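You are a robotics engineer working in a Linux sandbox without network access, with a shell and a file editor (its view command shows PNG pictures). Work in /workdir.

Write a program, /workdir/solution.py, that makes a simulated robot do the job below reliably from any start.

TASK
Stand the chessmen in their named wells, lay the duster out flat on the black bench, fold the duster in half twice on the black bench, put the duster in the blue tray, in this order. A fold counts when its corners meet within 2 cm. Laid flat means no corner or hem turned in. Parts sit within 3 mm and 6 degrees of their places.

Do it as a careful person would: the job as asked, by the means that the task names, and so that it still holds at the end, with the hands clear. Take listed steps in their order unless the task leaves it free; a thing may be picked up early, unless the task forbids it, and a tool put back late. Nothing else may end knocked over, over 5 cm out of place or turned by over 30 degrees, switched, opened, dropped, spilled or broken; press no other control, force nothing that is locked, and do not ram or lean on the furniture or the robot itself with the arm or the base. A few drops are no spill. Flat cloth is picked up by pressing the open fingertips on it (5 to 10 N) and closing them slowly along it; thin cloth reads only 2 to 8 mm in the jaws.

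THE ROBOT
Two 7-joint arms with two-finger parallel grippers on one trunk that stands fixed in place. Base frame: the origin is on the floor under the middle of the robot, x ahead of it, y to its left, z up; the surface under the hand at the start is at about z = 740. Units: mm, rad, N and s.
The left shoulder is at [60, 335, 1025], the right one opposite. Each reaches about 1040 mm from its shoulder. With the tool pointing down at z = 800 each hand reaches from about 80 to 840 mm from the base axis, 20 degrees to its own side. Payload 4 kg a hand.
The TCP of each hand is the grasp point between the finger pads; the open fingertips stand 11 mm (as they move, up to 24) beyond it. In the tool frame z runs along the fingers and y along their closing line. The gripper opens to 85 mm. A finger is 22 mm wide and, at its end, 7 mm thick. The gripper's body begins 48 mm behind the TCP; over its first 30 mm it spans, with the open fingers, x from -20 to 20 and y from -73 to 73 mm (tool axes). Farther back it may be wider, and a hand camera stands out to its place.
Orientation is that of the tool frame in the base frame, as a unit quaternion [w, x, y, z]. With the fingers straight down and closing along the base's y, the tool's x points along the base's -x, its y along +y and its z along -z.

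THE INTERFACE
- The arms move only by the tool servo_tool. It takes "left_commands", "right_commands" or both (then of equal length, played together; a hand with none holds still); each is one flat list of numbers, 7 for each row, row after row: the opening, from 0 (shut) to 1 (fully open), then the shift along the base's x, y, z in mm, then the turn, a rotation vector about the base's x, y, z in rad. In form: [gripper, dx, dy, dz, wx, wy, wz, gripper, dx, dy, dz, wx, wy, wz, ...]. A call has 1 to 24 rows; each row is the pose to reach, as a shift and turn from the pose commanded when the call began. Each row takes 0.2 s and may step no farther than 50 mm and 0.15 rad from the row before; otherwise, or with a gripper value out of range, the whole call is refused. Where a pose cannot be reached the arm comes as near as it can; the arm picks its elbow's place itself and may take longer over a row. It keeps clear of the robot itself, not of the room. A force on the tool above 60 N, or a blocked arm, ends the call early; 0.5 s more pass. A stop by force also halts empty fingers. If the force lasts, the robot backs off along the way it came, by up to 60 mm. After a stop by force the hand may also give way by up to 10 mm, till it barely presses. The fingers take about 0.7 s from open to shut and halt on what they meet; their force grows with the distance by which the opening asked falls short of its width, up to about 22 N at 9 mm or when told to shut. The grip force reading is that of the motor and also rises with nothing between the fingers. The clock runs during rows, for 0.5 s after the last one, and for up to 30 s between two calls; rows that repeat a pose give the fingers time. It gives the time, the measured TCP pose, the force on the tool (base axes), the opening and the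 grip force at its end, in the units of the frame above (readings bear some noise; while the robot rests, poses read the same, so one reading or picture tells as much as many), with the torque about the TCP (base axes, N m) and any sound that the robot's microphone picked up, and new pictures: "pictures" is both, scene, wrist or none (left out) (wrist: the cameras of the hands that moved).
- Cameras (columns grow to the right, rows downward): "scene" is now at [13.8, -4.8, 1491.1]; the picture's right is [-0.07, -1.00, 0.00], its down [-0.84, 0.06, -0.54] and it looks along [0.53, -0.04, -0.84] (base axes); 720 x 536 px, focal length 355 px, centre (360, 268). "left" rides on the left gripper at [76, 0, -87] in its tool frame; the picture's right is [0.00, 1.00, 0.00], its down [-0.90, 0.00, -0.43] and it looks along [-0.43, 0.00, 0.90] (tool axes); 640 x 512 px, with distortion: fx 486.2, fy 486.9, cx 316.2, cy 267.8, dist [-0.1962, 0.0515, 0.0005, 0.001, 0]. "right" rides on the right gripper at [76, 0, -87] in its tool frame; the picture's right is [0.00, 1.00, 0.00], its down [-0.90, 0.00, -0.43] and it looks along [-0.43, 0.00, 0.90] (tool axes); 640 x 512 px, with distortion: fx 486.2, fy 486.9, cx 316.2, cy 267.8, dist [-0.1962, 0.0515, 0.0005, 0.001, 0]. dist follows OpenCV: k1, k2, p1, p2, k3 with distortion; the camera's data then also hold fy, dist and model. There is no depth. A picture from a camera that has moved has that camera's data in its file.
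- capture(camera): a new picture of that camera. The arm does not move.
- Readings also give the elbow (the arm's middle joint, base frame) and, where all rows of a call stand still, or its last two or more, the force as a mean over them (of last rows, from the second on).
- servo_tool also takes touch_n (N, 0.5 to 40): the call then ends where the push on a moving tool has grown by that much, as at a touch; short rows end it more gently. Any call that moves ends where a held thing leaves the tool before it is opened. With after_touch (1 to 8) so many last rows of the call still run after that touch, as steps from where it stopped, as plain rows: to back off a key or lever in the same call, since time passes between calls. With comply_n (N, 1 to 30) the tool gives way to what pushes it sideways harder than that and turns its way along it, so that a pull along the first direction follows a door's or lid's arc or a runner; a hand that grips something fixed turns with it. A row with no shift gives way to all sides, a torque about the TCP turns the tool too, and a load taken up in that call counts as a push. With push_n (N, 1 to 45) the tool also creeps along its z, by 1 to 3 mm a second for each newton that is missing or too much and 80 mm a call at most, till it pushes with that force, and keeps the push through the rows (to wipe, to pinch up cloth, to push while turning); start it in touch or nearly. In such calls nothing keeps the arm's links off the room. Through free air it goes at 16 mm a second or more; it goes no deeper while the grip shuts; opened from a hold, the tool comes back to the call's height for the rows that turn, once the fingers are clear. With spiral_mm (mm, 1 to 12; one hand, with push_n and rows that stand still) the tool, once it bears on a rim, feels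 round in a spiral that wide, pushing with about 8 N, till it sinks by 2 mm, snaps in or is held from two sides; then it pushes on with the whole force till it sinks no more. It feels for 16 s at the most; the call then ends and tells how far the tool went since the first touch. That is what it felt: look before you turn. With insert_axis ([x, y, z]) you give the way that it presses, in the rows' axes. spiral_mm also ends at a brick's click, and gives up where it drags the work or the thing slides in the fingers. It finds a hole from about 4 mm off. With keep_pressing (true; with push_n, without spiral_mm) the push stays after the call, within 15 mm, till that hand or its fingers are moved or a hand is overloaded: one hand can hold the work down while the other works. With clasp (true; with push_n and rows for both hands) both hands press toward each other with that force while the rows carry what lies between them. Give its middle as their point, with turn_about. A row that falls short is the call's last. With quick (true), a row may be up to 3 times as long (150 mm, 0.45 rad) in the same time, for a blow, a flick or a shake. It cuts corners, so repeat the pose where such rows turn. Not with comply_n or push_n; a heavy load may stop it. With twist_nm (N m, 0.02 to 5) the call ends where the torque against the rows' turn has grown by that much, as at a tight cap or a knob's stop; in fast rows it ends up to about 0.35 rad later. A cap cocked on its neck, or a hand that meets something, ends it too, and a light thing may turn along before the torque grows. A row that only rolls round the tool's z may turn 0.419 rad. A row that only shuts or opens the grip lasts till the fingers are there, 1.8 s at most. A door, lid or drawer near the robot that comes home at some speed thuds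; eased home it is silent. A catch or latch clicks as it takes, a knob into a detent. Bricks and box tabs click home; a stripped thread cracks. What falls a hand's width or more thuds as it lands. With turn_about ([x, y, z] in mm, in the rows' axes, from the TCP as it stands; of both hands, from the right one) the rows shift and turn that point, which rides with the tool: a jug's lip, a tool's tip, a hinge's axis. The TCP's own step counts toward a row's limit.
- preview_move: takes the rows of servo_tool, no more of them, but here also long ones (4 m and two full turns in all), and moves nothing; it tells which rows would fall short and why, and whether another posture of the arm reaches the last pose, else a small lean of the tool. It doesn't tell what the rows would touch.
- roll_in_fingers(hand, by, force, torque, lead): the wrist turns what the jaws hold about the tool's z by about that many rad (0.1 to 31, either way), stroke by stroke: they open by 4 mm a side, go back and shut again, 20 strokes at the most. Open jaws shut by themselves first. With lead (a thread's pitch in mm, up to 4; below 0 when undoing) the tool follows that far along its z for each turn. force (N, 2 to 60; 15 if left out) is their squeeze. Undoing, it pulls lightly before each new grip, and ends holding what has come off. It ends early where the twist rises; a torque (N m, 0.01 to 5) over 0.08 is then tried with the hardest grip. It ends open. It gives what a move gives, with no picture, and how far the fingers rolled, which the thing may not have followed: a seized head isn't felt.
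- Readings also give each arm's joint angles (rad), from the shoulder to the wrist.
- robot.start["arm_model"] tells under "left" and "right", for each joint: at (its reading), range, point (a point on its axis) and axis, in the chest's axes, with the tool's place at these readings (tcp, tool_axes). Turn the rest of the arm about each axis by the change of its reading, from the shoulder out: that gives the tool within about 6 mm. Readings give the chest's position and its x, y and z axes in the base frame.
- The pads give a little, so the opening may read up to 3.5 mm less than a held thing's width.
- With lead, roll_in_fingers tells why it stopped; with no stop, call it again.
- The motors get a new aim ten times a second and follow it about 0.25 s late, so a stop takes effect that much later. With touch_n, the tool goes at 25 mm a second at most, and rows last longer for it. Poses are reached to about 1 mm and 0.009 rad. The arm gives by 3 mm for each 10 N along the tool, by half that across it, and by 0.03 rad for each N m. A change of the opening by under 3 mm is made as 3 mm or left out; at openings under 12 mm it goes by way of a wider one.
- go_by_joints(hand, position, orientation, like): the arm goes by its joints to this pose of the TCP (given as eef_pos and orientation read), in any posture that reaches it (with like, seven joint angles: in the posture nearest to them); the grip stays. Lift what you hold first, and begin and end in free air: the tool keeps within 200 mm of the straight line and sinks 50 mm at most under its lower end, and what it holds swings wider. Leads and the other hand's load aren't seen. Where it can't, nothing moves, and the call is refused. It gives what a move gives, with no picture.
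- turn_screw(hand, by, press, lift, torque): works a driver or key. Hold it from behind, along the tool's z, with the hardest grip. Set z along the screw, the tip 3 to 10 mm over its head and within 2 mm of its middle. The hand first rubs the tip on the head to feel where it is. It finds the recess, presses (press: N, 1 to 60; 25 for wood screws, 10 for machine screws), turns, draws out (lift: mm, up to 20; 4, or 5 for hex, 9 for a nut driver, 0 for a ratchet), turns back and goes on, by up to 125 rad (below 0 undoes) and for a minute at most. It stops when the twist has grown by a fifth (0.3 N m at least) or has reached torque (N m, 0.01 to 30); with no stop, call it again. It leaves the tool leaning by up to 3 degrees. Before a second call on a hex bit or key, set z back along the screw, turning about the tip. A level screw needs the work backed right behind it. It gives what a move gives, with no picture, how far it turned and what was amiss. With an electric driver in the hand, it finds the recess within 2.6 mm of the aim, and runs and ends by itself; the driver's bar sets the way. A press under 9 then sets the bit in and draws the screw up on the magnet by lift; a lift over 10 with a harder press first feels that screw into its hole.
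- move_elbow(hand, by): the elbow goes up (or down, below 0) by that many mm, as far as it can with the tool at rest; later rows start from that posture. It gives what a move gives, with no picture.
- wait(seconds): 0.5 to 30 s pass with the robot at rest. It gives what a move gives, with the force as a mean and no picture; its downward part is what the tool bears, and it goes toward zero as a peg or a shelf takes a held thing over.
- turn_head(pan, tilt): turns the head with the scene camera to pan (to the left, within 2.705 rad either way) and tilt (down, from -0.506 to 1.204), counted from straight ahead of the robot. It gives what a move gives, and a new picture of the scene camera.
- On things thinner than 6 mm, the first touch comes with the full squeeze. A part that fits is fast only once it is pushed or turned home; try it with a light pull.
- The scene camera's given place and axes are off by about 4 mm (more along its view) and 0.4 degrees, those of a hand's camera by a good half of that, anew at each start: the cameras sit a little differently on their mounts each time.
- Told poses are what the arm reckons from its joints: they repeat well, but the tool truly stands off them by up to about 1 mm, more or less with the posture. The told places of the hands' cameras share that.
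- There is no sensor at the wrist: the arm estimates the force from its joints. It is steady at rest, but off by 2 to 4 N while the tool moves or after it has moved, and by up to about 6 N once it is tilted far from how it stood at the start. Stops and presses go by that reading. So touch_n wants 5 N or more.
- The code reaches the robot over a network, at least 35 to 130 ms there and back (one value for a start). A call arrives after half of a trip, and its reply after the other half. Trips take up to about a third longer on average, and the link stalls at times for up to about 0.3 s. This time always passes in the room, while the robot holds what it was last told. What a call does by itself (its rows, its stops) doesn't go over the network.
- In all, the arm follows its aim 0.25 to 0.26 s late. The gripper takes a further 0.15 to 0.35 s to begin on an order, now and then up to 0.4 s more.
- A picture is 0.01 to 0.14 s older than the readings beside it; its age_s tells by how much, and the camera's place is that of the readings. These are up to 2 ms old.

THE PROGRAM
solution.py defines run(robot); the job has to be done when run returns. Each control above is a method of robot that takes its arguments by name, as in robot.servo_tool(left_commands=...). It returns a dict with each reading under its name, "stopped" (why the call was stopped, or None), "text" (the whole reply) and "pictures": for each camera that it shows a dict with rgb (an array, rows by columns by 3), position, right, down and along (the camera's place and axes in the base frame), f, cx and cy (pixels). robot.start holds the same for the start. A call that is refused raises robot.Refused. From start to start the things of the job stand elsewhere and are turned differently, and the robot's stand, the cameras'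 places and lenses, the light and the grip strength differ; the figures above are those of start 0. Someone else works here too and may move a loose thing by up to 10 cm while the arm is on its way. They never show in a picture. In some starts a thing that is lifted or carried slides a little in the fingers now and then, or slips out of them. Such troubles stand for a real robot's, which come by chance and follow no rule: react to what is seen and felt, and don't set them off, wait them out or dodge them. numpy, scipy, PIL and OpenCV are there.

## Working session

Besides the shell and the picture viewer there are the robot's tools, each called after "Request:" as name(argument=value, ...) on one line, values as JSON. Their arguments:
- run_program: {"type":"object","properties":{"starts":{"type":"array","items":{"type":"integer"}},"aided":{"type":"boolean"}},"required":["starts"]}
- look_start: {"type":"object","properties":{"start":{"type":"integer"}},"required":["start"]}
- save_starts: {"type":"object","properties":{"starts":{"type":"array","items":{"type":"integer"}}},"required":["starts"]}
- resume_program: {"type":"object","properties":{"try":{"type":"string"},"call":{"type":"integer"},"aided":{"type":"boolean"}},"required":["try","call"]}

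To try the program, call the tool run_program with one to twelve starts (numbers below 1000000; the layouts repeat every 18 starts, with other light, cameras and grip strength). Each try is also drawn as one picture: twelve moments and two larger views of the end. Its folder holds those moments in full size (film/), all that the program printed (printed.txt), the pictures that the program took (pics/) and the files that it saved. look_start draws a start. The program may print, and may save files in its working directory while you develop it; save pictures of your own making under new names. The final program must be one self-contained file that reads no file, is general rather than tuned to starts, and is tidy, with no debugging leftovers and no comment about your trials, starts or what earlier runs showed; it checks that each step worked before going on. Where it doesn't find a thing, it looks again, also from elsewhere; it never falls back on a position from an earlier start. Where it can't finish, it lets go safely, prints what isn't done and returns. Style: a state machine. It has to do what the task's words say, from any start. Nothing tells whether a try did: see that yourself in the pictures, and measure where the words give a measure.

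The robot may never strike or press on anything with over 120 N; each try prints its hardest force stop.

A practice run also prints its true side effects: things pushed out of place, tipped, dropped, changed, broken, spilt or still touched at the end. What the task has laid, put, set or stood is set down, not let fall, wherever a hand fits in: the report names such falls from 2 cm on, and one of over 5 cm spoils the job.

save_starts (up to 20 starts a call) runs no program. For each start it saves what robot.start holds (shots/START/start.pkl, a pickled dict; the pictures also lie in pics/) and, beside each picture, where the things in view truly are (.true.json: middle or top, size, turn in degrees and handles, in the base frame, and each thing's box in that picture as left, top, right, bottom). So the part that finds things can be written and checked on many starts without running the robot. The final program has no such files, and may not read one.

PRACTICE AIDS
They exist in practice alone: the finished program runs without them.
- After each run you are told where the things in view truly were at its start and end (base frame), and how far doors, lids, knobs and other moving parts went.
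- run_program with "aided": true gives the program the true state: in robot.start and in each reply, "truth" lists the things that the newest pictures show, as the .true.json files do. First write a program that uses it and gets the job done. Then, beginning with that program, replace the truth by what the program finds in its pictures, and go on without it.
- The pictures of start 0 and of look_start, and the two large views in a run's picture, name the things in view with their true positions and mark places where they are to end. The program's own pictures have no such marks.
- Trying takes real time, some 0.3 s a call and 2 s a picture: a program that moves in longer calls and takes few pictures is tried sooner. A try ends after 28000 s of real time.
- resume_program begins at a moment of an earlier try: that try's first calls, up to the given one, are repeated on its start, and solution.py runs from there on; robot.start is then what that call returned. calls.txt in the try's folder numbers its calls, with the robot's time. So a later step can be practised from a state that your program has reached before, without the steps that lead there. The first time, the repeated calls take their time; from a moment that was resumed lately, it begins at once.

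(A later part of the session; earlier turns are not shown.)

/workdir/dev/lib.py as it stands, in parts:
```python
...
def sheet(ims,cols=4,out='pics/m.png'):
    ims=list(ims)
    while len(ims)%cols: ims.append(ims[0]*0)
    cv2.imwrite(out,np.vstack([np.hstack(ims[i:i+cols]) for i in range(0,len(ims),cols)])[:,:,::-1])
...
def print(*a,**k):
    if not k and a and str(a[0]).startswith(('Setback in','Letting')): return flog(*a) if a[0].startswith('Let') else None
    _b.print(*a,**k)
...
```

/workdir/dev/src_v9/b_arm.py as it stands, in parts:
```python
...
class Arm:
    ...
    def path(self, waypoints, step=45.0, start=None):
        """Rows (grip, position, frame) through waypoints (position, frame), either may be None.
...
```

View /workdir/pics/m.png

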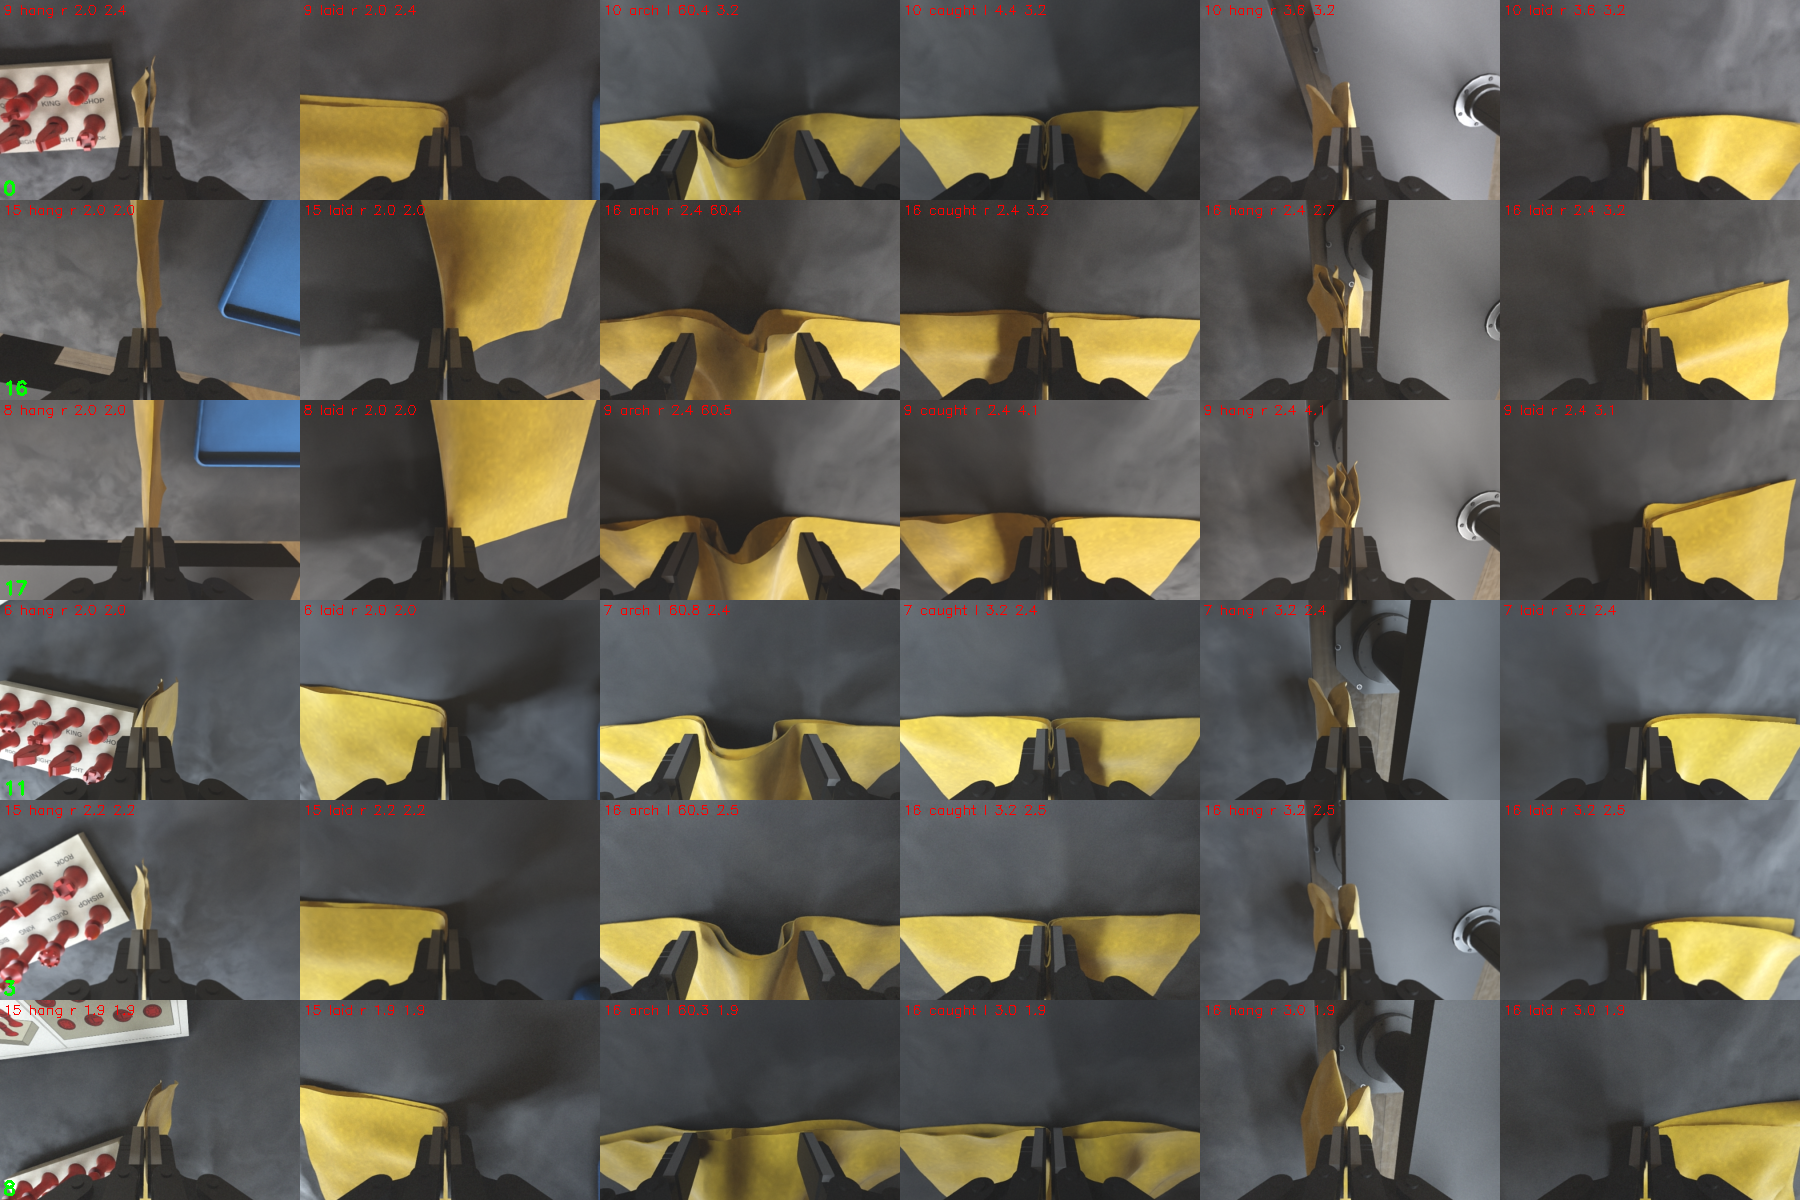

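```bash
cd /workdir; grep -n -B14 -A6 SETBACK runs/060_start0/log.txt | cut -c1-200 | tail -24; sed -n 566,580p runs/060_start0/trace.txt | cut -c1-330; grep -n "^lane" runs/060_start0/log.txt; echo; grep -B6 -A2 "out of reach" runs/060_start1/log.txt | cut -c1-200;  sed -n 406,412p runs/060_start1/trace.txt | cut -c1-330; cat src/g_hand.py
```

```text
383-   tip [268.4, -270.6] 4.08 [-0.13, 0.0, 0.25, 7.52, 6.5] true
384-   tip [278.1, -19.3] 7.13 [0.23, 0.37, 0.62, 11.09, 14.02] 
385-   tip [431.5, -243.8] 7.83 [0.41, 0.0, 0.94, 11.02, 5.32] 
386-   tip [376.2, -276.7] 9.51 [0.48, 0.0, 1.82, 6.73, 7.65] true
387-   tip [269.0, -48.8] 11.75 [0.57, 0.27, 0.7, 12.72, 16.14] 
388-   tip [341.8, -29.4] 12.99 [1.28, 6.23, 1.0, 7.74, 17.16] 
389-  untidy 0 [-3.72, 18.29, 3.84, 2.32, 5.62, 3.07, 72.93] [163.4, 211.7, 91.8, 252.0]
390-STATE spread t 1025.3 rt 1970.97
391- spread 12.68 1.46 cc- ([278.0, -19.0], 7.1) ([431.0, -244.0], 7.8)
392-  elbow right [188.0, -241.9, 1416.1] [188.0, -241.9, 1416.1] [200.5, -290.7, 1419.4]
393-  moved? 0.0 58075
394-  pinched left [299.0, -53.4] 56 9.2
395-  pinched right [395.0, -227.4] 56 10.8
396-short left [313.3, -59.8, 1130.0] [324.4, -61.7, 1144.0] [0.5, -0.2, -41.0] [0.9, 0.4, -0.2, 1.1, 0.1, 1.6, 0.6] stopped in row 14 (left hand): the force on the tool passed its limit at 60 N (the 
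397:SETBACK Setback('the left hand did not arrive: stopped in row 14 (left hand): the force on the tool passed its limit at 60 N (the readings are from after the stop); the commanded pose is now the m
398-STATE find_duster t 1058.0 rt 2060.88
399-stand seen [573.0, 138.0, 1.4] 0.48
400-red 0 8 spots []
401-tray view [440.4, -429.8, -0.0] 1.0 132
402-lane [424.0, -152.0, 0.0] 0.0 -204.0 269.35 0.88
403-STATE examine t 1080.9 rt 2082.89
566 1033.6 servo_t |l 298.6 -53.1 869.6 F 0.3 -0.3 2.6 o 56.0 q 1.0 0.5 0.0 1.8 0.0 0.8 0.0 |r 394.5 -228.6 869.3 F -0.2 -2.3 0.6 o 56.4 q 0.6 0.4 0.5 2.1 -0.2 0.7 -0.5 
567 1034.5 move_el hand=right by=150 |l 298.5 -53.1 869.5 F 0.3 -0.2 2.6 o 56.0 q 1.0 0.5 0.0 1.8 0.0 0.8 0.0 |r 394.7 -228.7 869.6 F 0.0 -2.3 0.5 o 56.4 q 0.6 0.4 0.5 2.1 -0.2 0.7 -0.5 
568 1034.5 capture camera=right |l 298.5 -53.1 869.5 F 0.3 -0.2 2.6 o 56.0 q 1.0 0.5 0.0 1.8 0.0 0.8 0.0 |r 394.7 -228.7 869.6 F 0.0 -2.3 0.5 o 56.4 q 0.6 0.4 0.5 2.1 -0.2 0.7 -0.5 
569 1036.7 servo_t |l 299.2 -53.2 793.7 F 1.6 -2.1 2.1 o 56.0 q 1.0 0.7 -0.0 1.8 -0.0 0.7 0.0 |r 395.1 -226.2 794.3 F 0.5 -2.0 1.2 o 56.4 q 0.5 0.5 0.3 2.2 -0.4 0.5 -0.3 
570 1038.6 servo_t |l 299.4 -53.8 765.2 F 1.2 -1.5 1.9 o 56.0 q 1.0 0.7 -0.0 1.8 0.0 0.6 0.0 |r 395.5 -227.6 765.3 F -1.4 0.1 1.8 o 56.4 q 0.5 0.6 0.3 2.2 -0.4 0.4 -0.3 
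571 1040.8 servo_t push_n=7.0 |l 299.6 -54.1 761.0 F 0.3 -0.8 6.5 o 56.4 q 1.0 0.7 0.0 1.8 0.0 0.6 0.0 |r 395.7 -227.5 761.6 F -1.0 -1.1 7.0 o 56.8 q 0.5 0.6 0.3 2.2 -0.4 0.4 -0.3 
572 1043.4 servo_t push_n=7.0 |l 301.1 -55.5 765.7 F 1.3 0.6 7.6 o 9.6 q 1.0 0.7 0.0 1.8 0.0 0.6 0.0 |r 388.4 -212.9 766.2 F -0.5 -0.8 9.1 o 11.6 q 0.5 0.6 0.3 2.2 -0.4 0.4 -0.3 
573 1045.5 servo_t |l 300.1 -54.7 792.3 F 0.4 -1.0 1.2 o 9.2 q 1.0 0.7 0.0 1.8 0.0 0.6 0.0 |r 386.8 -213.0 791.5 F 0.8 -1.5 0.0 o 10.8 q 0.6 0.6 0.3 2.2 -0.4 0.5 -0.4 
574 1048.7 servo_t |l 313.3 -59.8 1130.0 F 0.3 0.0 3.4 o 2.4 q 0.9 0.4 -0.2 1.1 0.1 1.6 0.6 |r 359.9 -233.8 1131.3 F -0.6 -1.8 1.3 o 10.8 q 0.8 -0.0 0.5 1.6 0.0 1.5 -0.9 stopped in row 14 (left hand): the force on the tool passed its limit 
575 1053.1 servo_t |l 391.7 -33.3 793.7 F 0.4 -1.2 2.8 o 2.4 q 0.8 0.7 -0.1 1.7 0.1 0.7 0.7 |r 437.8 -206.4 793.3 F 0.7 -0.2 -0.7 o 10.8 q 0.6 0.6 0.4 2.0 -0.4 0.6 -0.6 
576 1054.3 servo_t |l 391.6 -33.2 793.7 F 0.3 -1.3 3.0 o 30.4 q 0.8 0.7 -0.1 1.7 0.1 0.7 0.7 |r 437.9 -206.5 793.8 F 0.9 -0.1 -0.5 o 10.8 q 0.6 0.6 0.4 2.0 -0.4 0.6 -0.6 
577 1055.5 servo_t |l 391.6 -33.2 793.8 F 0.2 -1.4 3.0 o 30.4 q 0.8 0.7 -0.1 1.7 0.1 0.7 0.7 |r 437.9 -206.5 793.7 F 1.0 0.0 -0.6 o 29.6 q 0.6 0.6 0.4 2.0 -0.4 0.6 -0.6 
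578 1058.0 servo_t |l 378.1 15.2 915.4 F 1.1 -1.9 0.7 o 30.4 q 0.7 0.5 -0.1 1.7 0.1 1.0 0.8 |r 451.3 -255.5 915.4 F 0.9 -1.6 -0.3 o 29.6 q 0.6 0.4 0.5 1.9 -0.2 0.9 -0.5 
579 1062.0 servo_t |l 380.5 559.0 1060.9 F 1.0 -0.7 1.2 o 30.4 q -0.4 0.2 0.3 1.6 -0.1 1.4 2.3 |r 451.4 -255.6 915.4 F 0.9 -1.4 0.2 o 29.6 q 0.6 0.4 0.5 1.9 -0.2 0.9 -0.5 
580 1065.9 servo_t |l 380.7 559.5 1060.2 F 0.6 0.3 1.6 o 30.4 q -0.4 0.2 0.3 1.6 -0.1 1.4 2.3 |r 379.6 -479.6 1060.0 F 0.7 -1.7 -0.8 o 29.6 q -0.1 0.1 0.4 1.7 -0.0 1.3 2.1 
185:lane [424.0, -152.0, 0.0] 0.0 -204.0 269.35 0.89
402:lane [424.0, -152.0, 0.0] 0.0 -204.0 269.35 0.88

   tip [342.3, -122.8] 1.85 [0.07, 0.28, 0.31, 4.07, 1.87] true
   tip [617.3, -126.8] 9.83 [0.53, 0.0, 0.65, 9.82, 10.11] 
  untidy 0 [-0.12, 0.39, 1.14, 1.67, 0.41, 0.82, 2.0] [288.7, 291.7, 290.0, 289.3]
STATE spread t 664.6 rt 990.35
 spread -1.64 2.46 CC- ([642.0, 162.0], 1.0) ([356.0, 165.0], 1.0)
short left [400.9, 226.8, 921.8] [369.0, 126.4, 870.7] [-0.3, 4.4, -4.5] [0.1, 0.2, -0.2, 2.0, 0.1, 0.8, -0.4] None
SETBACK Setback('the left hand did not arrive: out of reach') t 669.5 call 410
STATE find_duster t 672.2 rt 995.51
straighten right [1.6, -0.5, 1.5, 1.7, 0.5, 1.5, 1.4] [-0.4, 0.1, 0.0, 1.7, 0.0, 1.3, 2.0]
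406 663.1 servo_t |l 450.2 379.6 999.3 F -1.5 1.3 -3.2 o 48.1 q -0.2 0.1 -0.1 1.9 0.0 0.9 0.0 |r 445.7 94.7 1076.6 F 1.3 -1.0 -0.3 o 85.3 q 0.9 0.7 -0.3 0.8 0.5 1.7 -1.3 
407 663.1 capture camera=right |l 450.2 379.6 999.3 F -1.5 1.3 -3.2 o 48.1 q -0.2 0.1 -0.1 1.9 0.0 0.9 0.0 |r 445.7 94.7 1076.6 F 1.3 -1.0 -0.3 o 85.3 q 0.9 0.7 -0.3 0.8 0.5 1.7 -1.3 
408 664.6 servo_t |l 450.3 379.6 999.3 F -1.9 3.3 -2.0 o 48.1 q -0.2 0.1 -0.1 1.9 0.0 0.9 0.0 |r 348.1 118.0 1067.5 F 0.5 -1.1 -0.7 o 85.3 q 1.2 0.6 -0.3 1.2 0.7 1.5 -1.6 
409 664.6 capture camera=right |l 450.3 379.6 999.3 F -1.9 3.3 -2.0 o 48.1 q -0.2 0.1 -0.1 1.9 0.0 0.9 0.0 |r 348.1 118.0 1067.5 F 0.5 -1.1 -0.7 o 85.3 q 1.2 0.6 -0.3 1.2 0.7 1.5 -1.6 
410 669.5 servo_t |l 400.9 226.8 921.8 F -1.5 0.4 -2.9 o 48.1 q 0.1 0.2 -0.2 2.0 0.1 0.8 -0.4 |r 347.9 118.4 1067.2 F -0.4 -1.5 -0.3 o 85.3 q 1.2 0.6 -0.3 1.2 0.7 1.5 -1.6 
411 672.2 servo_t |l 436.8 299.4 922.4 F -2.5 0.0 -3.0 o 48.1 q -0.0 0.3 -0.2 2.0 0.1 0.8 -0.2 |r 312.2 46.2 1066.8 F 0.3 -1.9 0.3 o 85.3 q 1.1 0.4 -0.3 1.5 0.7 1.5 -1.6 
412 675.2 servo_t |l 378.7 560.1 1059.9 F -2.1 1.0 -0.8 o 48.1 q -0.8 0.2 -0.2 1.6 0.0 1.4 2.2 |r 312.2 46.3 1066.9 F 0.7 -2.1 0.8 o 85.3 q 1.1 0.4 -0.3 1.5 0.7 1.5 -1.6 

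# ---------------------------------------------------------------- the hand's shape

def finger_boxes(opening):
    """Boxes (low and high corner, tool frame) around the pads, fingers and their links."""
    tip, pad = fingertip_reach(opening), opening / 2
    one_side = [((-11, pad, tip - 38), (11, pad + 7.5, tip)),
                ((-8, pad, tip - 38), (8, pad + 13, tip - 5)),
                ((-18, max(pad - 6, 0), tip - 44), (18, pad + 24, tip - 37)),
                ((-18, max(pad - 6, 0), tip - 52), (18, pad + 32, tip - 44)),
                ((-20, max(pad - 20, 0), tip - 60), (20, min(pad + 36, 74), tip - 52)),
                ((-20, max(pad - 20, 0), tip - 68), (20, min(pad + 40, 74), tip - 60)),
                ((-20, 0, tip - 78), (20, min(pad + 46, 74), tip - 68)),
                ((-20, 0, -100), (20, 63 + 0.12 * opening, tip - 78))]
    other_side = [((a[0], -b[1], a[2]), (b[0], -a[1], b[2])) for a, b in one_side]
    return np.array(one_side + other_side, float)


WRIST_BOXES = np.array([((-38, -38, -150), (38, 38, -85)), ((-52, -20, -128), (0, 20, -80)),
                        ((30, -24, -128), (100, 24, -76)), ((0, -48, -195), (90, 48, -125)),
                        ((-48, -48, -360), (48, 48, -150))], float)


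def hand_boxes(opening):
    return np.concatenate([finger_boxes(opening), WRIST_BOXES])


def hand_clearance(position, frame, opening, points):
    """The least distance from the hand to any of the points."""
    local = (points - position) @ frame
    local = local[(np.abs(local[:, :2]).max(1) < 140) & (local[:, 2] < 65)]
    if len(local) == 0:
        return 40.0
    boxes = hand_boxes(opening)
    outside = np.maximum(np.maximum(boxes[:, 0] - local[:, None], local[:, None] - boxes[:, 1]), 0)
    return min(float(np.sqrt((outside ** 2).sum(2).min())), 40.0)


def hand_corners(position, frame, boxes):
    return [position + block(*box.T) @ frame.T for box in boxes]


def lowest_point(position, frame, opening):
    boxes = hand_boxes(opening)
    return position[2] + np.minimum(boxes[:, 0] * frame[2], boxes[:, 1] * frame[2]).sum(1).min()


def fingers_in(view, arm):
    """The pixels of a hand's own camera that its fingers cover."""
    parts = hand_corners(arm.position, arm.frame, finger_boxes(max(arm.opening, 0))[[0, 1, 2, 3, 8, 9, 10, 11]])
    return grow(silhouette(view, parts), 8)


def arms_in(view, arms):
    """The pixels that these arms cover in the view of a camera that they do not carry."""
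    parts = []
    for arm in arms:
        joints = [arm.shoulder - 170 * UP, arm.shoulder, arm.reading('elbow'),
                  arm.position - WRIST_TO_TCP * arm.frame[:, 2]]
        for a, b in zip(joints, joints[1:]):
            parts += [ball(62, a + t * (b - a)) for t in np.linspace(0, 1, 12)]
        parts += hand_corners(arm.position, arm.frame, hand_boxes(arm.opening))
    ahead = [part for part in parts if ((part - view.position) @ view.axes[:, 2]).min() > 10]
    return grow(silhouette(view, ahead), 3)


# ---------------------------------------------------------------- the other things on the bench

LEAFLET_WIDTH, LEAFLET_DEPTH, LEAFLET_HEIGHT = 420.0, 195.0, 265.0
BENCH_PLAN = Plan((150, -860), (1150, 860), 4.0)


def white_mask(view, hidden):
    """Bright, nearly colourless pixels."""
    colours, pale = channels(view), paleness(view)
    under = view.sample(pale, at_height(BENCH_PLAN.points[40:130, 110:320], BENCH_Z))
    return (pale > np.median(under) + 0.45) & (colours.min(0) > 0.68 * colours.max(0)) & ~hidden


class Leaflet:
    """The tent card at the back of the bench, given by the ends of its front foot."""

    def __init__(self, right_end, left_end):
        along = unit(left_end - right_end)
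        spare = max(LEAFLET_WIDTH - np.linalg.norm(left_end - right_end), 0) + 5
        start, back = right_end - spare * along, -left_of(along)
        length = np.linalg.norm(left_end - right_end) + 2 * spare
        u, v = np.meshgrid(np.linspace(0, length, 36), np.linspace(0, LEAFLET_DEPTH, 41))
        rise = LEAFLET_HEIGHT * (1 - np.abs(2 * v / LEAFLET_DEPTH - 1))
        sheet = at_height(start + u[..., None] * along + v[..., None] * back, BENCH_Z + rise)
        self.points = sheet.reshape(-1, 3)
        self.solid = sheet[::20, ::35].reshape(-1, 3)


def find_leaflet(view, hidden):
    """Finds the straight front foot of the largest white thing."""
    white = cleaned(white_mask(view, hidden), 40)
    face = BENCH_PLAN.of(view, white) > 0.5
    face = cv2.morphologyEx(face.astype(np.uint8), cv2.MORPH_CLOSE, np.ones((5, 5))) > 0
    face[:75] = False
    found = blobs(face, 1500)
    if not found:
        return None
    columns = np.unique(found[0][:, 0])
    foot = BENCH_PLAN.places([(c, found[0][found[0][:, 0] == c, 1].min()) for c in columns])
    lines = [np.abs((foot - a) @ left_of(unit(b - a))) < 5
             for a, b in itertools.combinations(foot[::5], 2) if abs(bearing(b - a) - np.pi / 2) < 0.8]
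    if not lines:
        return None
    on_line = foot[max(lines, key=np.sum)]
    return Leaflet(on_line[0], on_line[-1])


def red_spots(view, mask):
    """Rough places of the red things in a mask; a long blob gives one for each end."""
    spots = []
    for pixels in blobs(mask, 12):
        places = view.on_plane(pixels, BENCH_Z + 25)[:, :2]
        area = len(pixels) * (np.linalg.norm(view.on_plane(pixels[0], BENCH_Z) - view.position) / view.f) ** 2
        if area > 250 and 150 < places[:, 0].mean() < 900 and abs(places[:, 1].mean()) < 800:
            spots.append(places.mean(0))
    return spots
```

```bash
cd /workdir; grep -E "^scan [0-9]|spread [-0-9]|tray view|fit in|pinched|stretched" runs/060_start0/log.txt | sed -n '/^scan 10 /,$p' | cut -c1-190; python3 dev/seq2.py 060_start0:10-25
```

```text
scan 10 area 0.26 floor 1.14 true 0.26 [[402.0, -7.0, 741.0], [418.0, -12.0, 741.0], [398.0, -7.0, 741.0], [397.0, -11.0, 742.0]] t 827.5 rt 1402.7
 spread 14.07 1.61 c+ ([400.0, -9.0], 1.6)
  pinched left [416.8, -45.7] 56 2.4
  fit in 0/0 0.0
scan 11 area 0.38 floor 1.1 true 0.39 [[256.0, -159.0, 741.0], [521.0, -92.0, 741.0], [438.0, -172.0, 741.0], [263.0, -174.0, 746.0]] t 881.8 rt 1564.77
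 spread 8.46 4.77 HC- ([352.0, -235.0], 4.6) ([556.0, -171.0], 10.3)
  pinched left [525.0, -145.3] 48 2.8
  pinched right [343.3, -199.0] 48 2.4
  stretched 198.0 5.3 2.4 2.4
  fit in 0/0 195.2
scan 12 area 0.4 floor -0.18 true 0.41 [[567.0, -329.0, 741.0], [510.0, -73.0, 741.0], [596.0, -131.0, 741.0], [448.0, -292.0, 741.0]] t 940.0 rt 1749.09
scan 13 area 0.4 floor -0.06 true 0.41 [[567.0, -329.0, 741.0], [510.0, -73.0, 741.0], [596.0, -131.0, 741.0], [448.0, -292.0, 741.0]] t 961.2 rt 1771.98
 spread 8.3 3.64 cc+ ([450.0, -290.0], 0.7) ([504.0, -58.0], 11.5)
  pinched left [528.4, -90.1] 56 3.2
  pinched right [483.0, -266.8] 56 2.0
  stretched 167.91 4.36 3.2 2.0
  fit in 0/0 166.06
scan 14 area 0.35 floor 0.35 true 0.36 [[379.0, -279.0, 741.0], [285.0, -33.0, 741.0], [376.0, -118.0, 742.0], [268.0, -272.0, 747.0]] t 1015.2 rt 1958.97
scan 15 area 0.35 floor 0.0 true 0.36 [[379.0, -279.0, 741.0], [285.0, -33.0, 741.0], [376.0, -118.0, 742.0], [268.0, -272.0, 747.0]] t 1025.3 rt 1970.89
 spread 12.68 1.46 cc- ([278.0, -19.0], 7.1) ([431.0, -244.0], 7.8)
  pinched left [299.0, -53.4] 56 9.2
  pinched right [395.0, -227.4] 56 10.8
tray view [440.4, -429.8, -0.0] 1.0 132
scan 16 area 0.32 floor 0.34 true 0.33 [[433.0, -250.0, 760.0], [402.0, -2.0, 741.0], [397.0, -51.0, 741.0], [531.0, -252.0, 744.0]] t 1090.3 rt 2096.8
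 spread 9.95 1.14 cc- ([532.0, -251.0], 1.6) ([405.0, 7.0], 14.7)
  pinched left [388.9, -29.0] 56 3.2
  pinched right [501.3, -224.6] 56 2.0
  stretched 276.9 3.6 3.2 2.0
  fit in -14/50 255.8
scan 17 area 0.4 floor 1.18 true 0.41 [[333.0, -159.0, 741.0], [534.0, -23.0, 741.0], [359.0, -128.0, 741.0], [517.0, -330.0, 741.0]] t 1154.8 rt 2316.76
 spread 8.0 3.66 cc+ ([334.0, -159.0], 0.8) ([513.0, -328.0], 10.8)
  pinched left [374.1, -159.6] 56 3.2
  pinched right [504.0, -288.7] 56 4.0
  stretched 200.06 4.51 3.2 2.0
  fit in 0/0 198.04
scan 18 area 0.39 floor 1.17 true 0.4 [[274.0, -31.0, 744.0], [519.0, -81.0, 741.0], [312.0, -33.0, 741.0], [304.0, -300.0, 741.0]] t 1215.5 rt 2497.6
 spread 11.94 1.53 cc- ([275.0, -31.0], 5.8) ([525.0, -59.0], 9.3)
  pinched left [303.9, -58.1] 56 2.8
  pinched right [497.9, -88.8] 56 3.2
  stretched 172.1 3.55 3.2 3.2
  fit in 0/0 171.05
scan 19 area 0.41 floor 0.04 true 0.41 [[591.0, -40.0, 756.0], [576.0, -260.0, 741.0], [573.0, -63.0, 741.0], [339.0, -95.0, 741.0]] t 1267.1 rt 2671.02
 spread 13.26 2.82 cc+ ([339.0, -94.0], 8.4) ([572.0, -277.0], 12.9)
  pinched left [379.5, -93.9] 56 3.2
  pinched right [586.2, -239.9] 56 2.0
  stretched 282.13 3.41 3.2 2.0
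  fit in 0/0 281.22
scan 20 area 0.46 floor 1.19 true 0.47 [[456.0, -198.0, 744.0], [228.0, -308.0, 741.0], [422.0, -211.0, 741.0], [263.0, -4.0, 741.0]] t 1325.5 rt 2864.94
scan 21 area 0.46 floor 1.05 true 0.47 [[456.0, -198.0, 744.0], [228.0, -308.0, 741.0], [422.0, -211.0, 741.0], [263.0, -4.0, 741.0]] t 1337.7 rt 2880.52
 spread 3.41 1.96 CH- ([453.0, -197.0], 0.8) ([317.0, -23.0], 6.6)
  pinched left [296.0, -53.4] 48 2.8
  pinched right [413.7, -206.4] 48 2.4
  stretched 211.3 4.0 3.2 2.4
  fit in 0/0 209.8
scan 22 area 0.64 floor 0.03 true 0.63 [[628.0, -261.0, 741.0], [344.0, -193.0, 741.0], [436.0, -161.0, 741.0], [623.0, 14.0, 741.0]] t 1390.5 rt 3031.82
 spread -1.62 3.75 HC+ ([364.0, -197.0], 0.9) ([626.0, -259.0], 1.5)
  pinched left [376.0, -162.0] 48 2.0
  pinched right [615.4, -219.9] 48 2.0
  stretched 258.92 4.51 2.0 2.0
  fit in 0/0 256.91
scan 23 area 0.98 floor -0.06 true 0.97 [[250.0, -289.0, 741.0], [272.0, -18.0, 741.0], [535.0, 11.0, 742.0], [534.0, -278.0, 741.0]] t 1452.3 rt 3192.3
 spread 5.16 2.18 CH- ([534.0, 10.0], 1.6) ([323.0, 9.0], 1.3)
  pinched left [321.8, -28.0] 48 2.0
  pinched right [518.8, -27.8] 48 2.0
  stretched 204.4 4.2 2.0 2.0
  fit in 0/0 202.7
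```

View /workdir/pics/m.png

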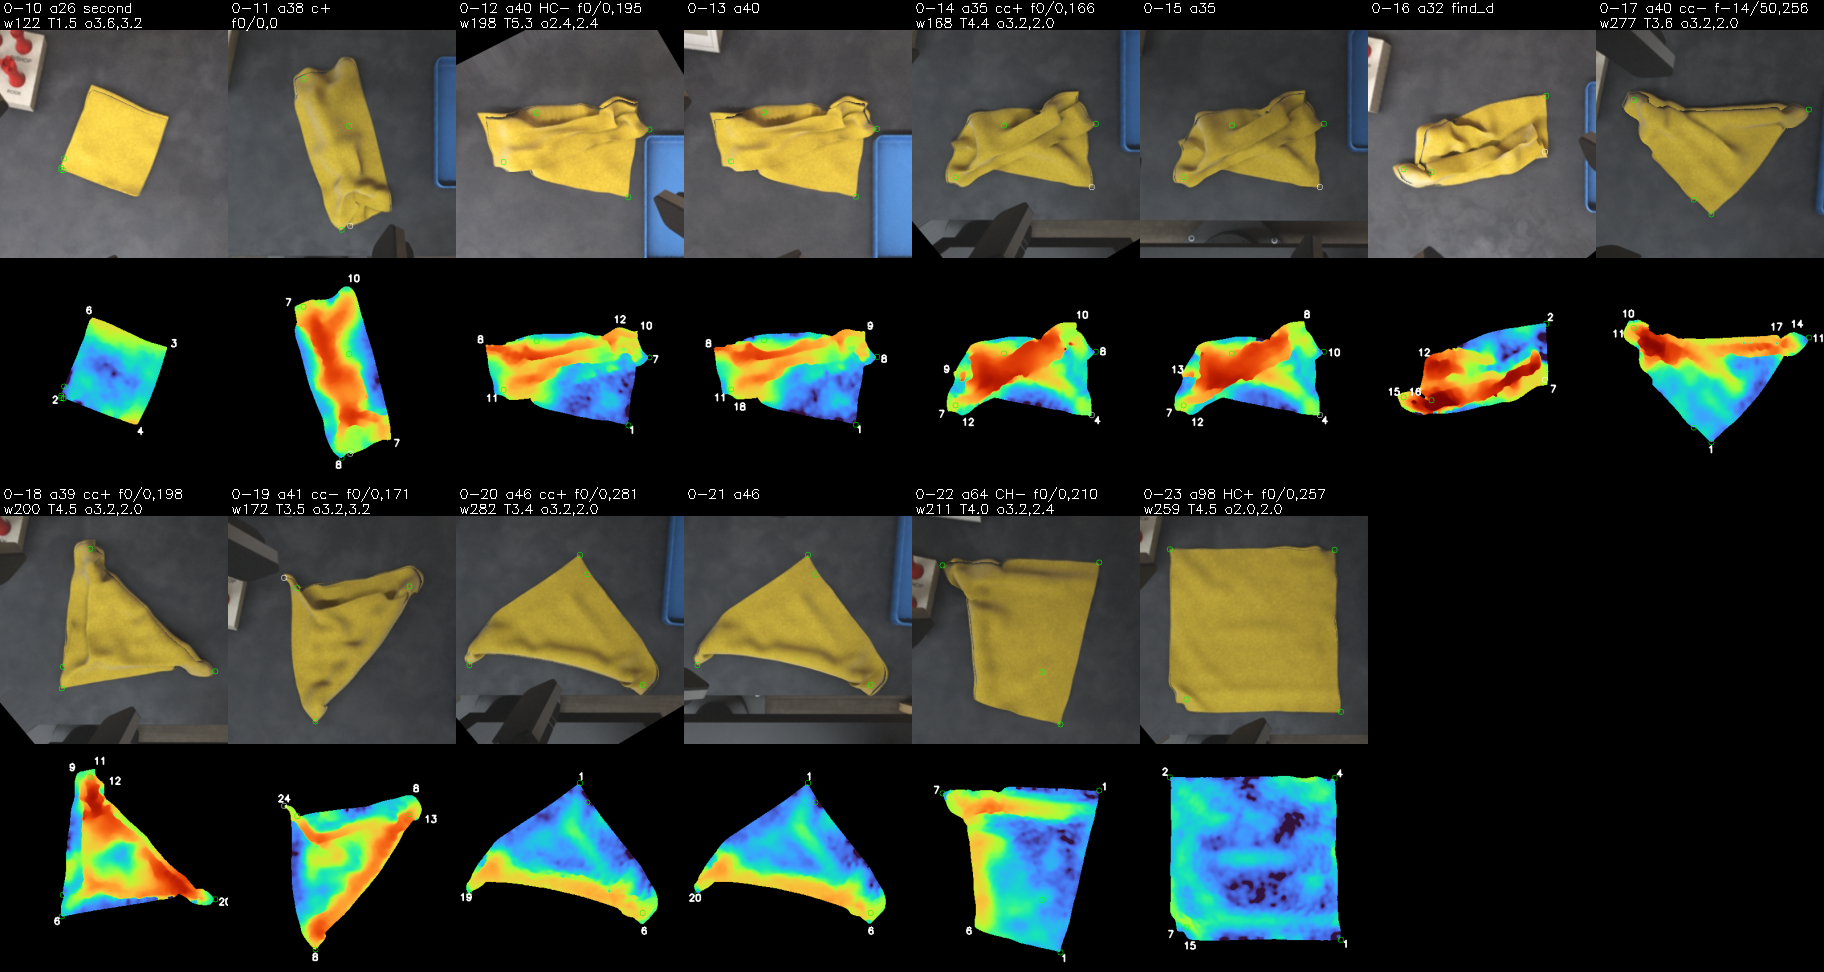

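```bash
cd /workdir; ls runs/060_start0/pics | tail -5; ls runs/060_start0/film; python3 - <<'EOF'
import glob,json
last=None
for f in sorted(glob.glob('runs/060_start0/pics/*.json'),key=lambda f:int(f.split('/')[-1].split('_')[0])):
    d=json.load(open(f))
    if 'true' in f:
        T=[t for t in (d if isinstance(d,list) else d.get('things',[])) if 'tray' in t['name']]
        if T:
            k=str({a:b for a,b in T[0].items() if a in('centre','top','middle','turn')})
            if k!=last: print(f,k); last=k
EOF
awk '$1>=590 && $1<=830' runs/060_start0/trace.txt | awk '{for(i=1;i<=NF;i++) if($i=="|r"){x=$(i+1);y=$(i+2);z=$(i+3);fx=$(i+5);fy=$(i+6);fz=$(i+7)}; if(y<-270 && z<830) print $1,$2,$3,$4,"r",x,y,z,"F",fx,fy,fz}'; grep -n -A3 "^scan 1[6-9] \|^scan 2[0-3] " runs/060_start0/log.txt | grep -o "scan [0-9]* .* t [0-9.]*" | awk '{print $2,$NF}' | xargs
```

```text
854_left.png
856_left.json
856_left.png
859_right.json
859_right.png
00_0s.png
01_33s.png
02_90s.png
03_155s.png
04_244s.png
05_367s.png
06_569s.png
07_707s.png
08_878s.png
09_1067s.png
10_1264s.png
11_1513s.png
622 1136.6 servo_t |l r 256.3 -293.4 809.7 F -1.1 0.3 1.8
623 1139.7 servo_t |l r 505.2 -295.0 776.0 F 1.6 0.7 2.7
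624 1141.9 servo_t push_n=5.0 r 505.2 -294.6 775.5 F 0.7 -0.5 4.7
625 1143.9 servo_t push_n=5.0 r 545.8 -320.5 771.2 F 0.6 0.4 0.7
639 1166.6 servo_t |l r 504.4 -288.2 794.2 F 0.9 -0.3 2.1
640 1167.9 servo_t |l r 504.0 -289.1 764.9 F 0.3 -1.1 1.8
641 1170.1 servo_t push_n=7.0 r 504.8 -289.0 759.9 F -0.2 -2.7 6.9
642 1172.1 servo_t push_n=7.0 r 494.1 -278.7 764.1 F 0.9 -2.2 5.5
643 1173.6 servo_t |l r 493.0 -278.3 790.6 F 0.8 -0.3 0.3
659 1202.5 servo_t push_n=5.0 r 281.8 -277.6 764.9 F 0.3 -1.5 1.2
721 1311.2 servo_t |l r 316.7 -292.9 775.5 F -0.2 1.8 2.3
722 1313.4 servo_t push_n=5.0 r 316.3 -292.8 772.6 F 0.1 0.3 2.4
723 1315.4 servo_t push_n=5.0 r 274.9 -319.5 771.2 F -0.6 -0.8 1.3
788 1438.2 servo_t |l r 317.3 -280.7 775.0 F 0.7 2.8 0.9
789 1440.4 servo_t push_n=5.0 r 317.2 -281.3 768.5 F -1.3 3.7 0.7
790 1442.3 servo_t push_n=5.0 r 270.9 -290.1 765.8 F 0.4 -1.0 0.0
16 1090.3 17 1154.8 18 1215.5 19 1267.1 20 1325.5 21 1337.7 22 1390.5 23 1452.3
```

```bash
cd /workdir; sed -n '618,627p;719,725p' runs/060_start0/trace.txt | cut -c1-260; python3 - <<'EOF'
import sys; sys.path.insert(0,'dev')
import lib; from lib import *
ims=[cv2.imread(f'runs/060_start0/film/{n}.png')[...,::-1] for n in ('09_1067s','10_1264s','11_1513s')]
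print(ims[0].shape); sheet([cv2.resize(i,(620,int(620*i.shape[0]/i.shape[1]))) for i in ims],3)
EOF
sed -n 1,207p src/b_arm.py
```

```text
618 1125.7 servo_t |l 323.9 -17.0 1144.0 F 0.4 -5.0 0.7 o 3.2 q 0.6 0.3 -0.4 1.2 0.1 1.7 1.3 |r 323.6 -287.5 1143.9 F -0.2 1.0 0.6 o 2.0 q 0.6 -0.1 0.4 1.7 0.0 1.6 -1.0 
619 1126.5 servo_t |l 324.0 -13.7 1143.8 F 0.6 -5.4 1.5 o 3.2 q 0.6 0.3 -0.4 1.2 0.1 1.7 1.3 |r 323.9 -290.6 1144.2 F 0.2 1.8 0.4 o 2.0 q 0.6 -0.1 0.4 1.7 0.0 1.6 -1.0 
620 1127.3 servo_t |l 324.9 -13.9 1144.2 F 0.6 -4.8 1.6 o 3.2 q 0.6 0.3 -0.4 1.2 0.1 1.7 1.3 |r 324.1 -289.7 1143.9 F 1.1 0.6 0.6 o 2.0 q 0.6 -0.1 0.4 1.7 0.0 1.6 -1.0 
621 1130.5 servo_t quick=True |l 323.8 -14.1 1144.0 F 1.7 -2.7 1.3 o 3.2 q 0.6 0.3 -0.4 1.2 0.1 1.7 1.3 |r 323.2 -289.5 1143.6 F 1.0 2.1 -0.1 o 2.0 q 0.6 -0.1 0.4 1.7 0.1 1.6 -1.0 
622 1136.6 servo_t |l 251.3 -37.5 808.5 F 0.5 -2.0 1.2 o 2.8 q 0.8 0.6 -0.4 1.9 0.4 0.7 0.9 |r 256.3 -293.4 809.7 F -1.1 0.3 1.8 o 2.0 q 0.4 0.4 0.3 2.4 -0.2 0.6 -0.7 
623 1139.7 servo_t |l 506.6 -37.9 775.2 F 2.1 -1.3 2.6 o 2.8 q 0.5 1.0 -0.4 1.3 0.4 0.9 1.4 |r 505.2 -295.0 776.0 F 1.6 0.7 2.7 o 2.0 q 0.2 0.7 0.2 1.9 -0.3 0.6 -0.6 
624 1141.9 servo_t push_n=5.0 |l 506.2 -38.2 771.2 F 2.3 -0.9 3.5 o 3.2 q 0.5 1.0 -0.4 1.3 0.4 0.9 1.4 |r 505.2 -294.6 775.5 F 0.7 -0.5 4.7 o 2.0 q 0.2 0.7 0.2 1.9 -0.3 0.6 -0.6 
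625 1143.9 servo_t push_n=5.0 |l 546.4 -12.3 767.5 F 0.2 -1.5 2.0 o 56.8 q 0.4 1.0 -0.4 1.2 0.4 1.0 1.5 |r 545.8 -320.5 771.2 F 0.6 0.4 0.7 o 55.6 q 0.2 0.8 0.3 1.7 -0.3 0.7 -0.6 
626 1146.2 servo_t |l 546.9 -12.2 907.7 F 0.0 -0.3 2.9 o 56.8 q 0.4 0.8 -0.4 1.1 0.3 1.3 1.5 |r 546.1 -320.5 911.6 F 1.3 -1.3 1.0 o 55.6 q 0.2 0.6 0.3 1.6 -0.2 1.0 -0.6 
627 1149.4 servo_t |l 350.0 -46.8 1066.6 F 2.2 -0.6 1.2 o 85.2 q 0.0 0.2 -0.7 1.8 -0.4 0.8 1.3 |r 450.0 -520.5 1000.1 F 2.1 -0.7 -0.7 o 55.6 q -0.2 0.2 0.3 1.8 -0.1 0.9 0.1 
719 1304.2 servo_t quick=True |l 540.5 -8.2 1145.6 F 1.6 -3.5 0.0 o 3.2 q 0.6 0.6 -0.1 0.8 0.0 1.6 0.1 |r 543.9 -293.0 1143.8 F 1.4 2.1 1.2 o 2.0 q -0.0 0.4 -0.2 1.0 0.1 1.7 0.7 
720 1308.8 servo_t |l 470.4 -11.8 885.3 F 1.1 -3.8 0.7 o 3.2 q 0.6 0.7 -0.1 1.4 0.1 1.0 0.1 |r 470.9 -292.7 885.9 F 0.1 1.2 0.1 o 2.0 q -0.0 0.4 -0.2 1.9 0.1 0.8 0.6 
721 1311.2 servo_t |l 314.8 -11.8 775.3 F -0.4 -3.0 2.8 o 3.2 q 0.9 0.7 -0.0 1.9 0.1 0.5 -0.2 |r 316.7 -292.9 775.5 F -0.2 1.8 2.3 o 2.0 q 0.1 0.5 -0.1 2.4 0.2 0.3 0.5 
722 1313.4 servo_t push_n=5.0 |l 315.6 -11.8 770.7 F 0.3 -3.8 2.6 o 3.2 q 0.9 0.7 -0.0 1.9 0.1 0.5 -0.2 |r 316.3 -292.8 772.6 F 0.1 0.3 2.4 o 2.0 q 0.1 0.5 -0.1 2.4 0.2 0.3 0.5 
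723 1315.4 servo_t push_n=5.0 |l 273.9 15.0 767.5 F 2.8 -1.2 1.4 o 56.4 q 0.9 0.6 -0.0 2.1 0.1 0.4 -0.2 |r 274.9 -319.5 771.2 F -0.6 -0.8 1.3 o 56.0 q 0.0 0.5 -0.1 2.5 0.2 0.2 0.5 
724 1317.1 servo_t |l 274.8 14.7 907.8 F -0.3 -1.0 0.8 o 56.4 q 0.9 0.3 -0.1 1.9 0.0 0.9 -0.2 |r 275.6 -318.5 911.6 F 0.0 -0.8 0.1 o 56.0 q -0.2 0.0 -0.2 2.3 0.0 0.8 0.7 
725 1320.1 servo_t |l 308.9 -99.8 1067.6 F 1.8 0.2 -0.3 o 85.2 q 1.1 0.1 -0.1 1.8 0.5 0.7 -0.5 |r 450.1 -520.8 999.6 F 1.0 -2.7 0.3 o 56.0 q -0.4 0.2 0.1 1.8 -0.0 0.9 0.0 
(400, 640, 3)

# ---------------------------------------------------------------- arms

FULL_OPENING = 85.0
UPPER_ARM, FOREARM, WRIST_TO_TCP = 421.0, 314.4, 309.5
ROWS_PER_CALL = 20


def fingertip_reach(opening):
    """How far the fingertips stand beyond the TCP at this opening."""
    return np.interp(opening, [0, 20, 43, 65, 85], [24.0, 23.6, 21.6, 17.5, 11.0])


class Arm:
    """One arm: its readings, what it can reach, and straight paths for it."""

    def __init__(self, body, name):
        self.body, self.name = body, name
        self.side = 1 if name == 'left' else -1
        self.shoulder = np.array([60.0, 335.0 * self.side, 1025.0])
        self.grip = min(self.opening, FULL_OPENING)

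    def reading(self, key):
        return np.array(self.body.readings[f'{self.name}_{key}'], float)

    @property
    def position(self):
        return self.reading('eef_pos')

    @property
    def frame(self):
        return Rotation.from_quat(np.roll(self.reading('orientation'), -1)).as_matrix()

    @property
    def opening(self):
        return float(self.reading('opening'))

    @property
    def fingertips(self):
        return self.position + fingertip_reach(self.opening) * self.frame[:, 2]

    @property
    def roll(self):
        return np.pi - self.side * self.reading('joint angles')[6]

    def posture(self, position, frame):
        """With the elbow up: shoulder-to-wrist span, wrist bend, wrist roll (0..2 pi), and the
        upper arm's bearing and rise."""
        reach = np.asarray(position, float) - WRIST_TO_TCP * frame[:, 2] - self.shoulder
        span = np.linalg.norm(reach)
        cos_rise = (UPPER_ARM ** 2 + span ** 2 - FOREARM ** 2) / (2 * UPPER_ARM * span)
        rise = np.arccos(np.clip(cos_rise, -1, 1)) + np.arcsin(reach[2] / span)
        elbow = UPPER_ARM * np.append(np.cos(rise) * unit(reach[:2]), np.sin(rise))
        forearm = unit(reach - elbow)
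        hinge = unit(np.cross(forearm, frame[:, 2]))
        bend = np.arccos(np.clip(forearm @ frame[:, 2], -1, 1))
        roll = np.arctan2(-hinge @ frame[:, 0], hinge @ frame[:, 1]) % (2 * np.pi)
        return span, bend, roll, bearing(reach), rise

    def can_reach(self, position, frame):
        span, bend, roll, _, _ = self.posture(position, frame)
        return 256 < span < 718 and 0.25 < bend < 1.95 and abs(roll - np.pi) < 2.85

    def strain(self, position, frame):
        """Zero for an easy pose, one at the limit of a joint; an upright upper arm adds a little."""
        span, bend, roll, _, rise = self.posture(position, frame)
        return max(0, (span - 640) / 75, (330 - span) / 70, (bend - 1.6) / 0.35, (0.6 - bend) / 0.35,
                   (abs(roll - np.pi) - 1.9) / 0.8, min((rise - 1.25) / 0.35, 0.7))

    def high_elbow(self, position, frame):
        _, _, _, toward, rise = self.posture(position, frame)
        return self.shoulder + UPPER_ARM * np.append(np.cos(rise) * heading(toward), np.sin(rise))

    def links(self, position, frame):
        """Points along the arm and the hand, and at the camera, with the elbow up."""
        elbow = self.high_elbow(position, frame)
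        wrist, steps = position - WRIST_TO_TCP * frame[:, 2], np.linspace(0, 1, 9)[:, None]
        bumps = position + np.array([(50, 0, -105), (45, 0, -160), (0, 25, -70), (0, -25, -70)]) @ frame.T
        return np.concatenate([elbow + 0.5 * steps[::2] * (self.shoulder - elbow), elbow + steps * (wrist - elbow),
                               wrist + 0.7 * steps * (position - wrist), bumps])

    def raise_elbow(self):
        """Swings the elbow up, out of the other arm's way, if it has drifted aside."""
        if np.linalg.norm(self.reading('elbow') - self.high_elbow(self.position, self.frame)) > 45:
            before=self.reading('elbow') #DBG
            self.body.call('move_elbow', hand=self.name, by=150)
            flog('  elbow',self.name,before,self.reading('elbow'),self.high_elbow(self.position, self.frame)) #DBG

    def straighten(self):
        """Brings the elbow back up if the arm has wound itself into an odd posture."""
        joints = self.reading('joint angles')
        span, bend, roll, toward, rise = self.posture(self.position, self.frame)
        if max(abs(joints[0] + self.side * toward), abs(joints[2]), abs(joints[4])) > 1.3:
            elbow = np.arccos(np.clip((span ** 2 - UPPER_ARM ** 2 - FOREARM ** 2) / (2 * UPPER_ARM * FOREARM), -1, 1))
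            like = [-self.side * toward, np.pi / 2 - rise, 0, elbow, 0, bend, self.side * (np.pi - roll)]
            flog('straighten',self.name,joints,np.array(like)) #DBG
            self.body.call('go_by_joints', hand=self.name, position=self.position.tolist(),
                           orientation=self.reading('orientation').tolist(), like=[float(q) for q in like])

    def path(self, waypoints, step=45.0, start=None):
        """Rows (grip, position, frame) through waypoints (position, frame), either may be None.

        The wrist turns the way round that keeps its last joint in range.
        """
        position, frame, roll = self.position if start is None else start, self.frame, self.roll
        swing, yaw = swing_and_yaw(frame)
        toward = bearing(position - WRIST_TO_TCP * frame[:, 2] - self.reading('elbow'))
        rows = []
        for goal, goal_frame in waypoints:
            goal = position if goal is None else np.asarray(goal, float)
            keep_frame = goal_frame is None
            goal_frame = frame if keep_frame else goal_frame
            goal_swing, goal_yaw = swing_and_yaw(goal_frame)
            _, _, goal_roll, goal_toward, _ = self.posture(goal, goal_frame)
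            expected = 0.0 if keep_frame else goal_roll - roll + wrap(goal_toward - toward)
            yaw_change = expected + wrap(goal_yaw - yaw - expected)
            swing_change = np.linalg.norm(goal_swing - swing)
            count = int(np.ceil(max(np.linalg.norm(goal - position) / step,
                                    (abs(yaw_change) + swing_change) / 0.14, 1)))
            for t in np.arange(1, count + 1) / count:
                between = turn(swing + t * (goal_swing - swing)) @ tool_frame(yaw + t * yaw_change)
                rows.append((self.grip, position + t * (goal - position), between))
            roll += yaw_change - wrap(goal_toward - toward)
            position, frame, swing, yaw, toward = goal, goal_frame, goal_swing, goal_yaw, goal_toward
        return rows

    def move(self, *waypoints, step=45.0, grip=None):
        if grip is not None:
            self.grip = grip
        self.body.play({self: self.path(waypoints, step)})

    def shift(self, by, step=45.0, **options):
        """A straight move relative to the commanded pose. Tells whether it was stopped."""
        count = int(np.clip(np.ceil(np.linalg.norm(by) / step), 1, 24))
        rows = [[self.grip / FULL_OPENING, *np.multiply(by, (k + 1) / count), 0, 0, 0]
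                for k in range(count)]
        return self.body.servo({self: rows}, **options)

    def set_grip(self, opening, rows=1, **options):
        steps = np.linspace(self.grip, opening, rows + 1)[1:]
        self.grip = opening
        self.body.servo({self: [[g / FULL_OPENING, 0, 0, 0, 0, 0, 0] for g in steps]}, **options)


class Body:
    """The robot: both arms, the head and the cameras."""

    def __init__(self, robot):
        self.robot = robot
        self.readings = dict(robot.start)
        self.left, self.right = Arm(self, 'left'), Arm(self, 'right')
        self.arms = (self.left, self.right)
        self.mount_errors = {}

    def call(self, control, **arguments):
        try:
            reply = getattr(self.robot, control)(**arguments)
        except self.robot.Refused as refusal:
            raise Setback(f'{control} was refused: {refusal}') from refusal
        self.readings.update(reply)
        trace(self,control,arguments) #DBG
        return reply

    def servo(self, rows_by_arm, **options):
        commands = {f'{arm.name}_commands': [float(v) for row in rows for v in row]
                    for arm, rows in rows_by_arm.items()}
        return bool(self.call('servo_tool', **commands, **options)['stopped'])

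    def play(self, paths, tolerance=8.0):
        """Plays the arms' paths together, and raises a Setback if one does not get there."""
        count = max(len(path) for path in paths.values())
        bases = {arm: (arm.position, arm.frame) for arm in paths}
        for first in range(0, count, ROWS_PER_CALL):
            rows = {arm: [] for arm in paths}
            for arm, path in paths.items():
                origin, origin_frame = bases[arm]
                for k in range(first, min(first + ROWS_PER_CALL, count)):
                    grip, position, frame = path[min(k, len(path) - 1)]
                    rows[arm].append([grip / FULL_OPENING, *(position - origin),
                                      *rotvec_of(frame @ origin_frame.T)])
                arm.grip, bases[arm] = grip, (position, frame)
            stopped = self.servo(rows)
            for arm, (position, frame) in bases.items():
                if (np.linalg.norm(arm.position - position) > tolerance
                        or np.linalg.norm(rotvec_of(frame @ arm.frame.T)) > 0.08):
                    why = self.readings['stopped'] if stopped else 'out of reach'
                    flog('short',arm.name,arm.position,position,rotvec_of(frame @ arm.frame.T)*57,arm.reading('joint angles'),self.readings['stopped']) #DBG
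                    raise Setback(f'the {arm.name} hand did not arrive: {why}')

    def other(self, arm):
        return self.left if arm is self.right else self.right

    def gap_between(self, poses):
        """How near the middle lines of the two arms come, given a pose for each."""
        left, right = (arm.links(*poses[arm]) for arm in self.arms)
        return np.linalg.norm(left[:, None] - right, axis=2).min()

    def look(self, camera):
        picture = self.call('capture', camera=camera)['pictures'][camera]
        return View(picture, self.mount_errors.get(camera))

    def aim_head(self, point):
        """Turns the head toward a point and returns its view."""
        pan = bearing(point)
        tilt = min(np.arctan2(1490.0 - point[2], np.hypot(point[0], point[1])), 1.2)
        return View(self.call('turn_head', pan=pan, tilt=float(tilt))['pictures']['scene'])
```

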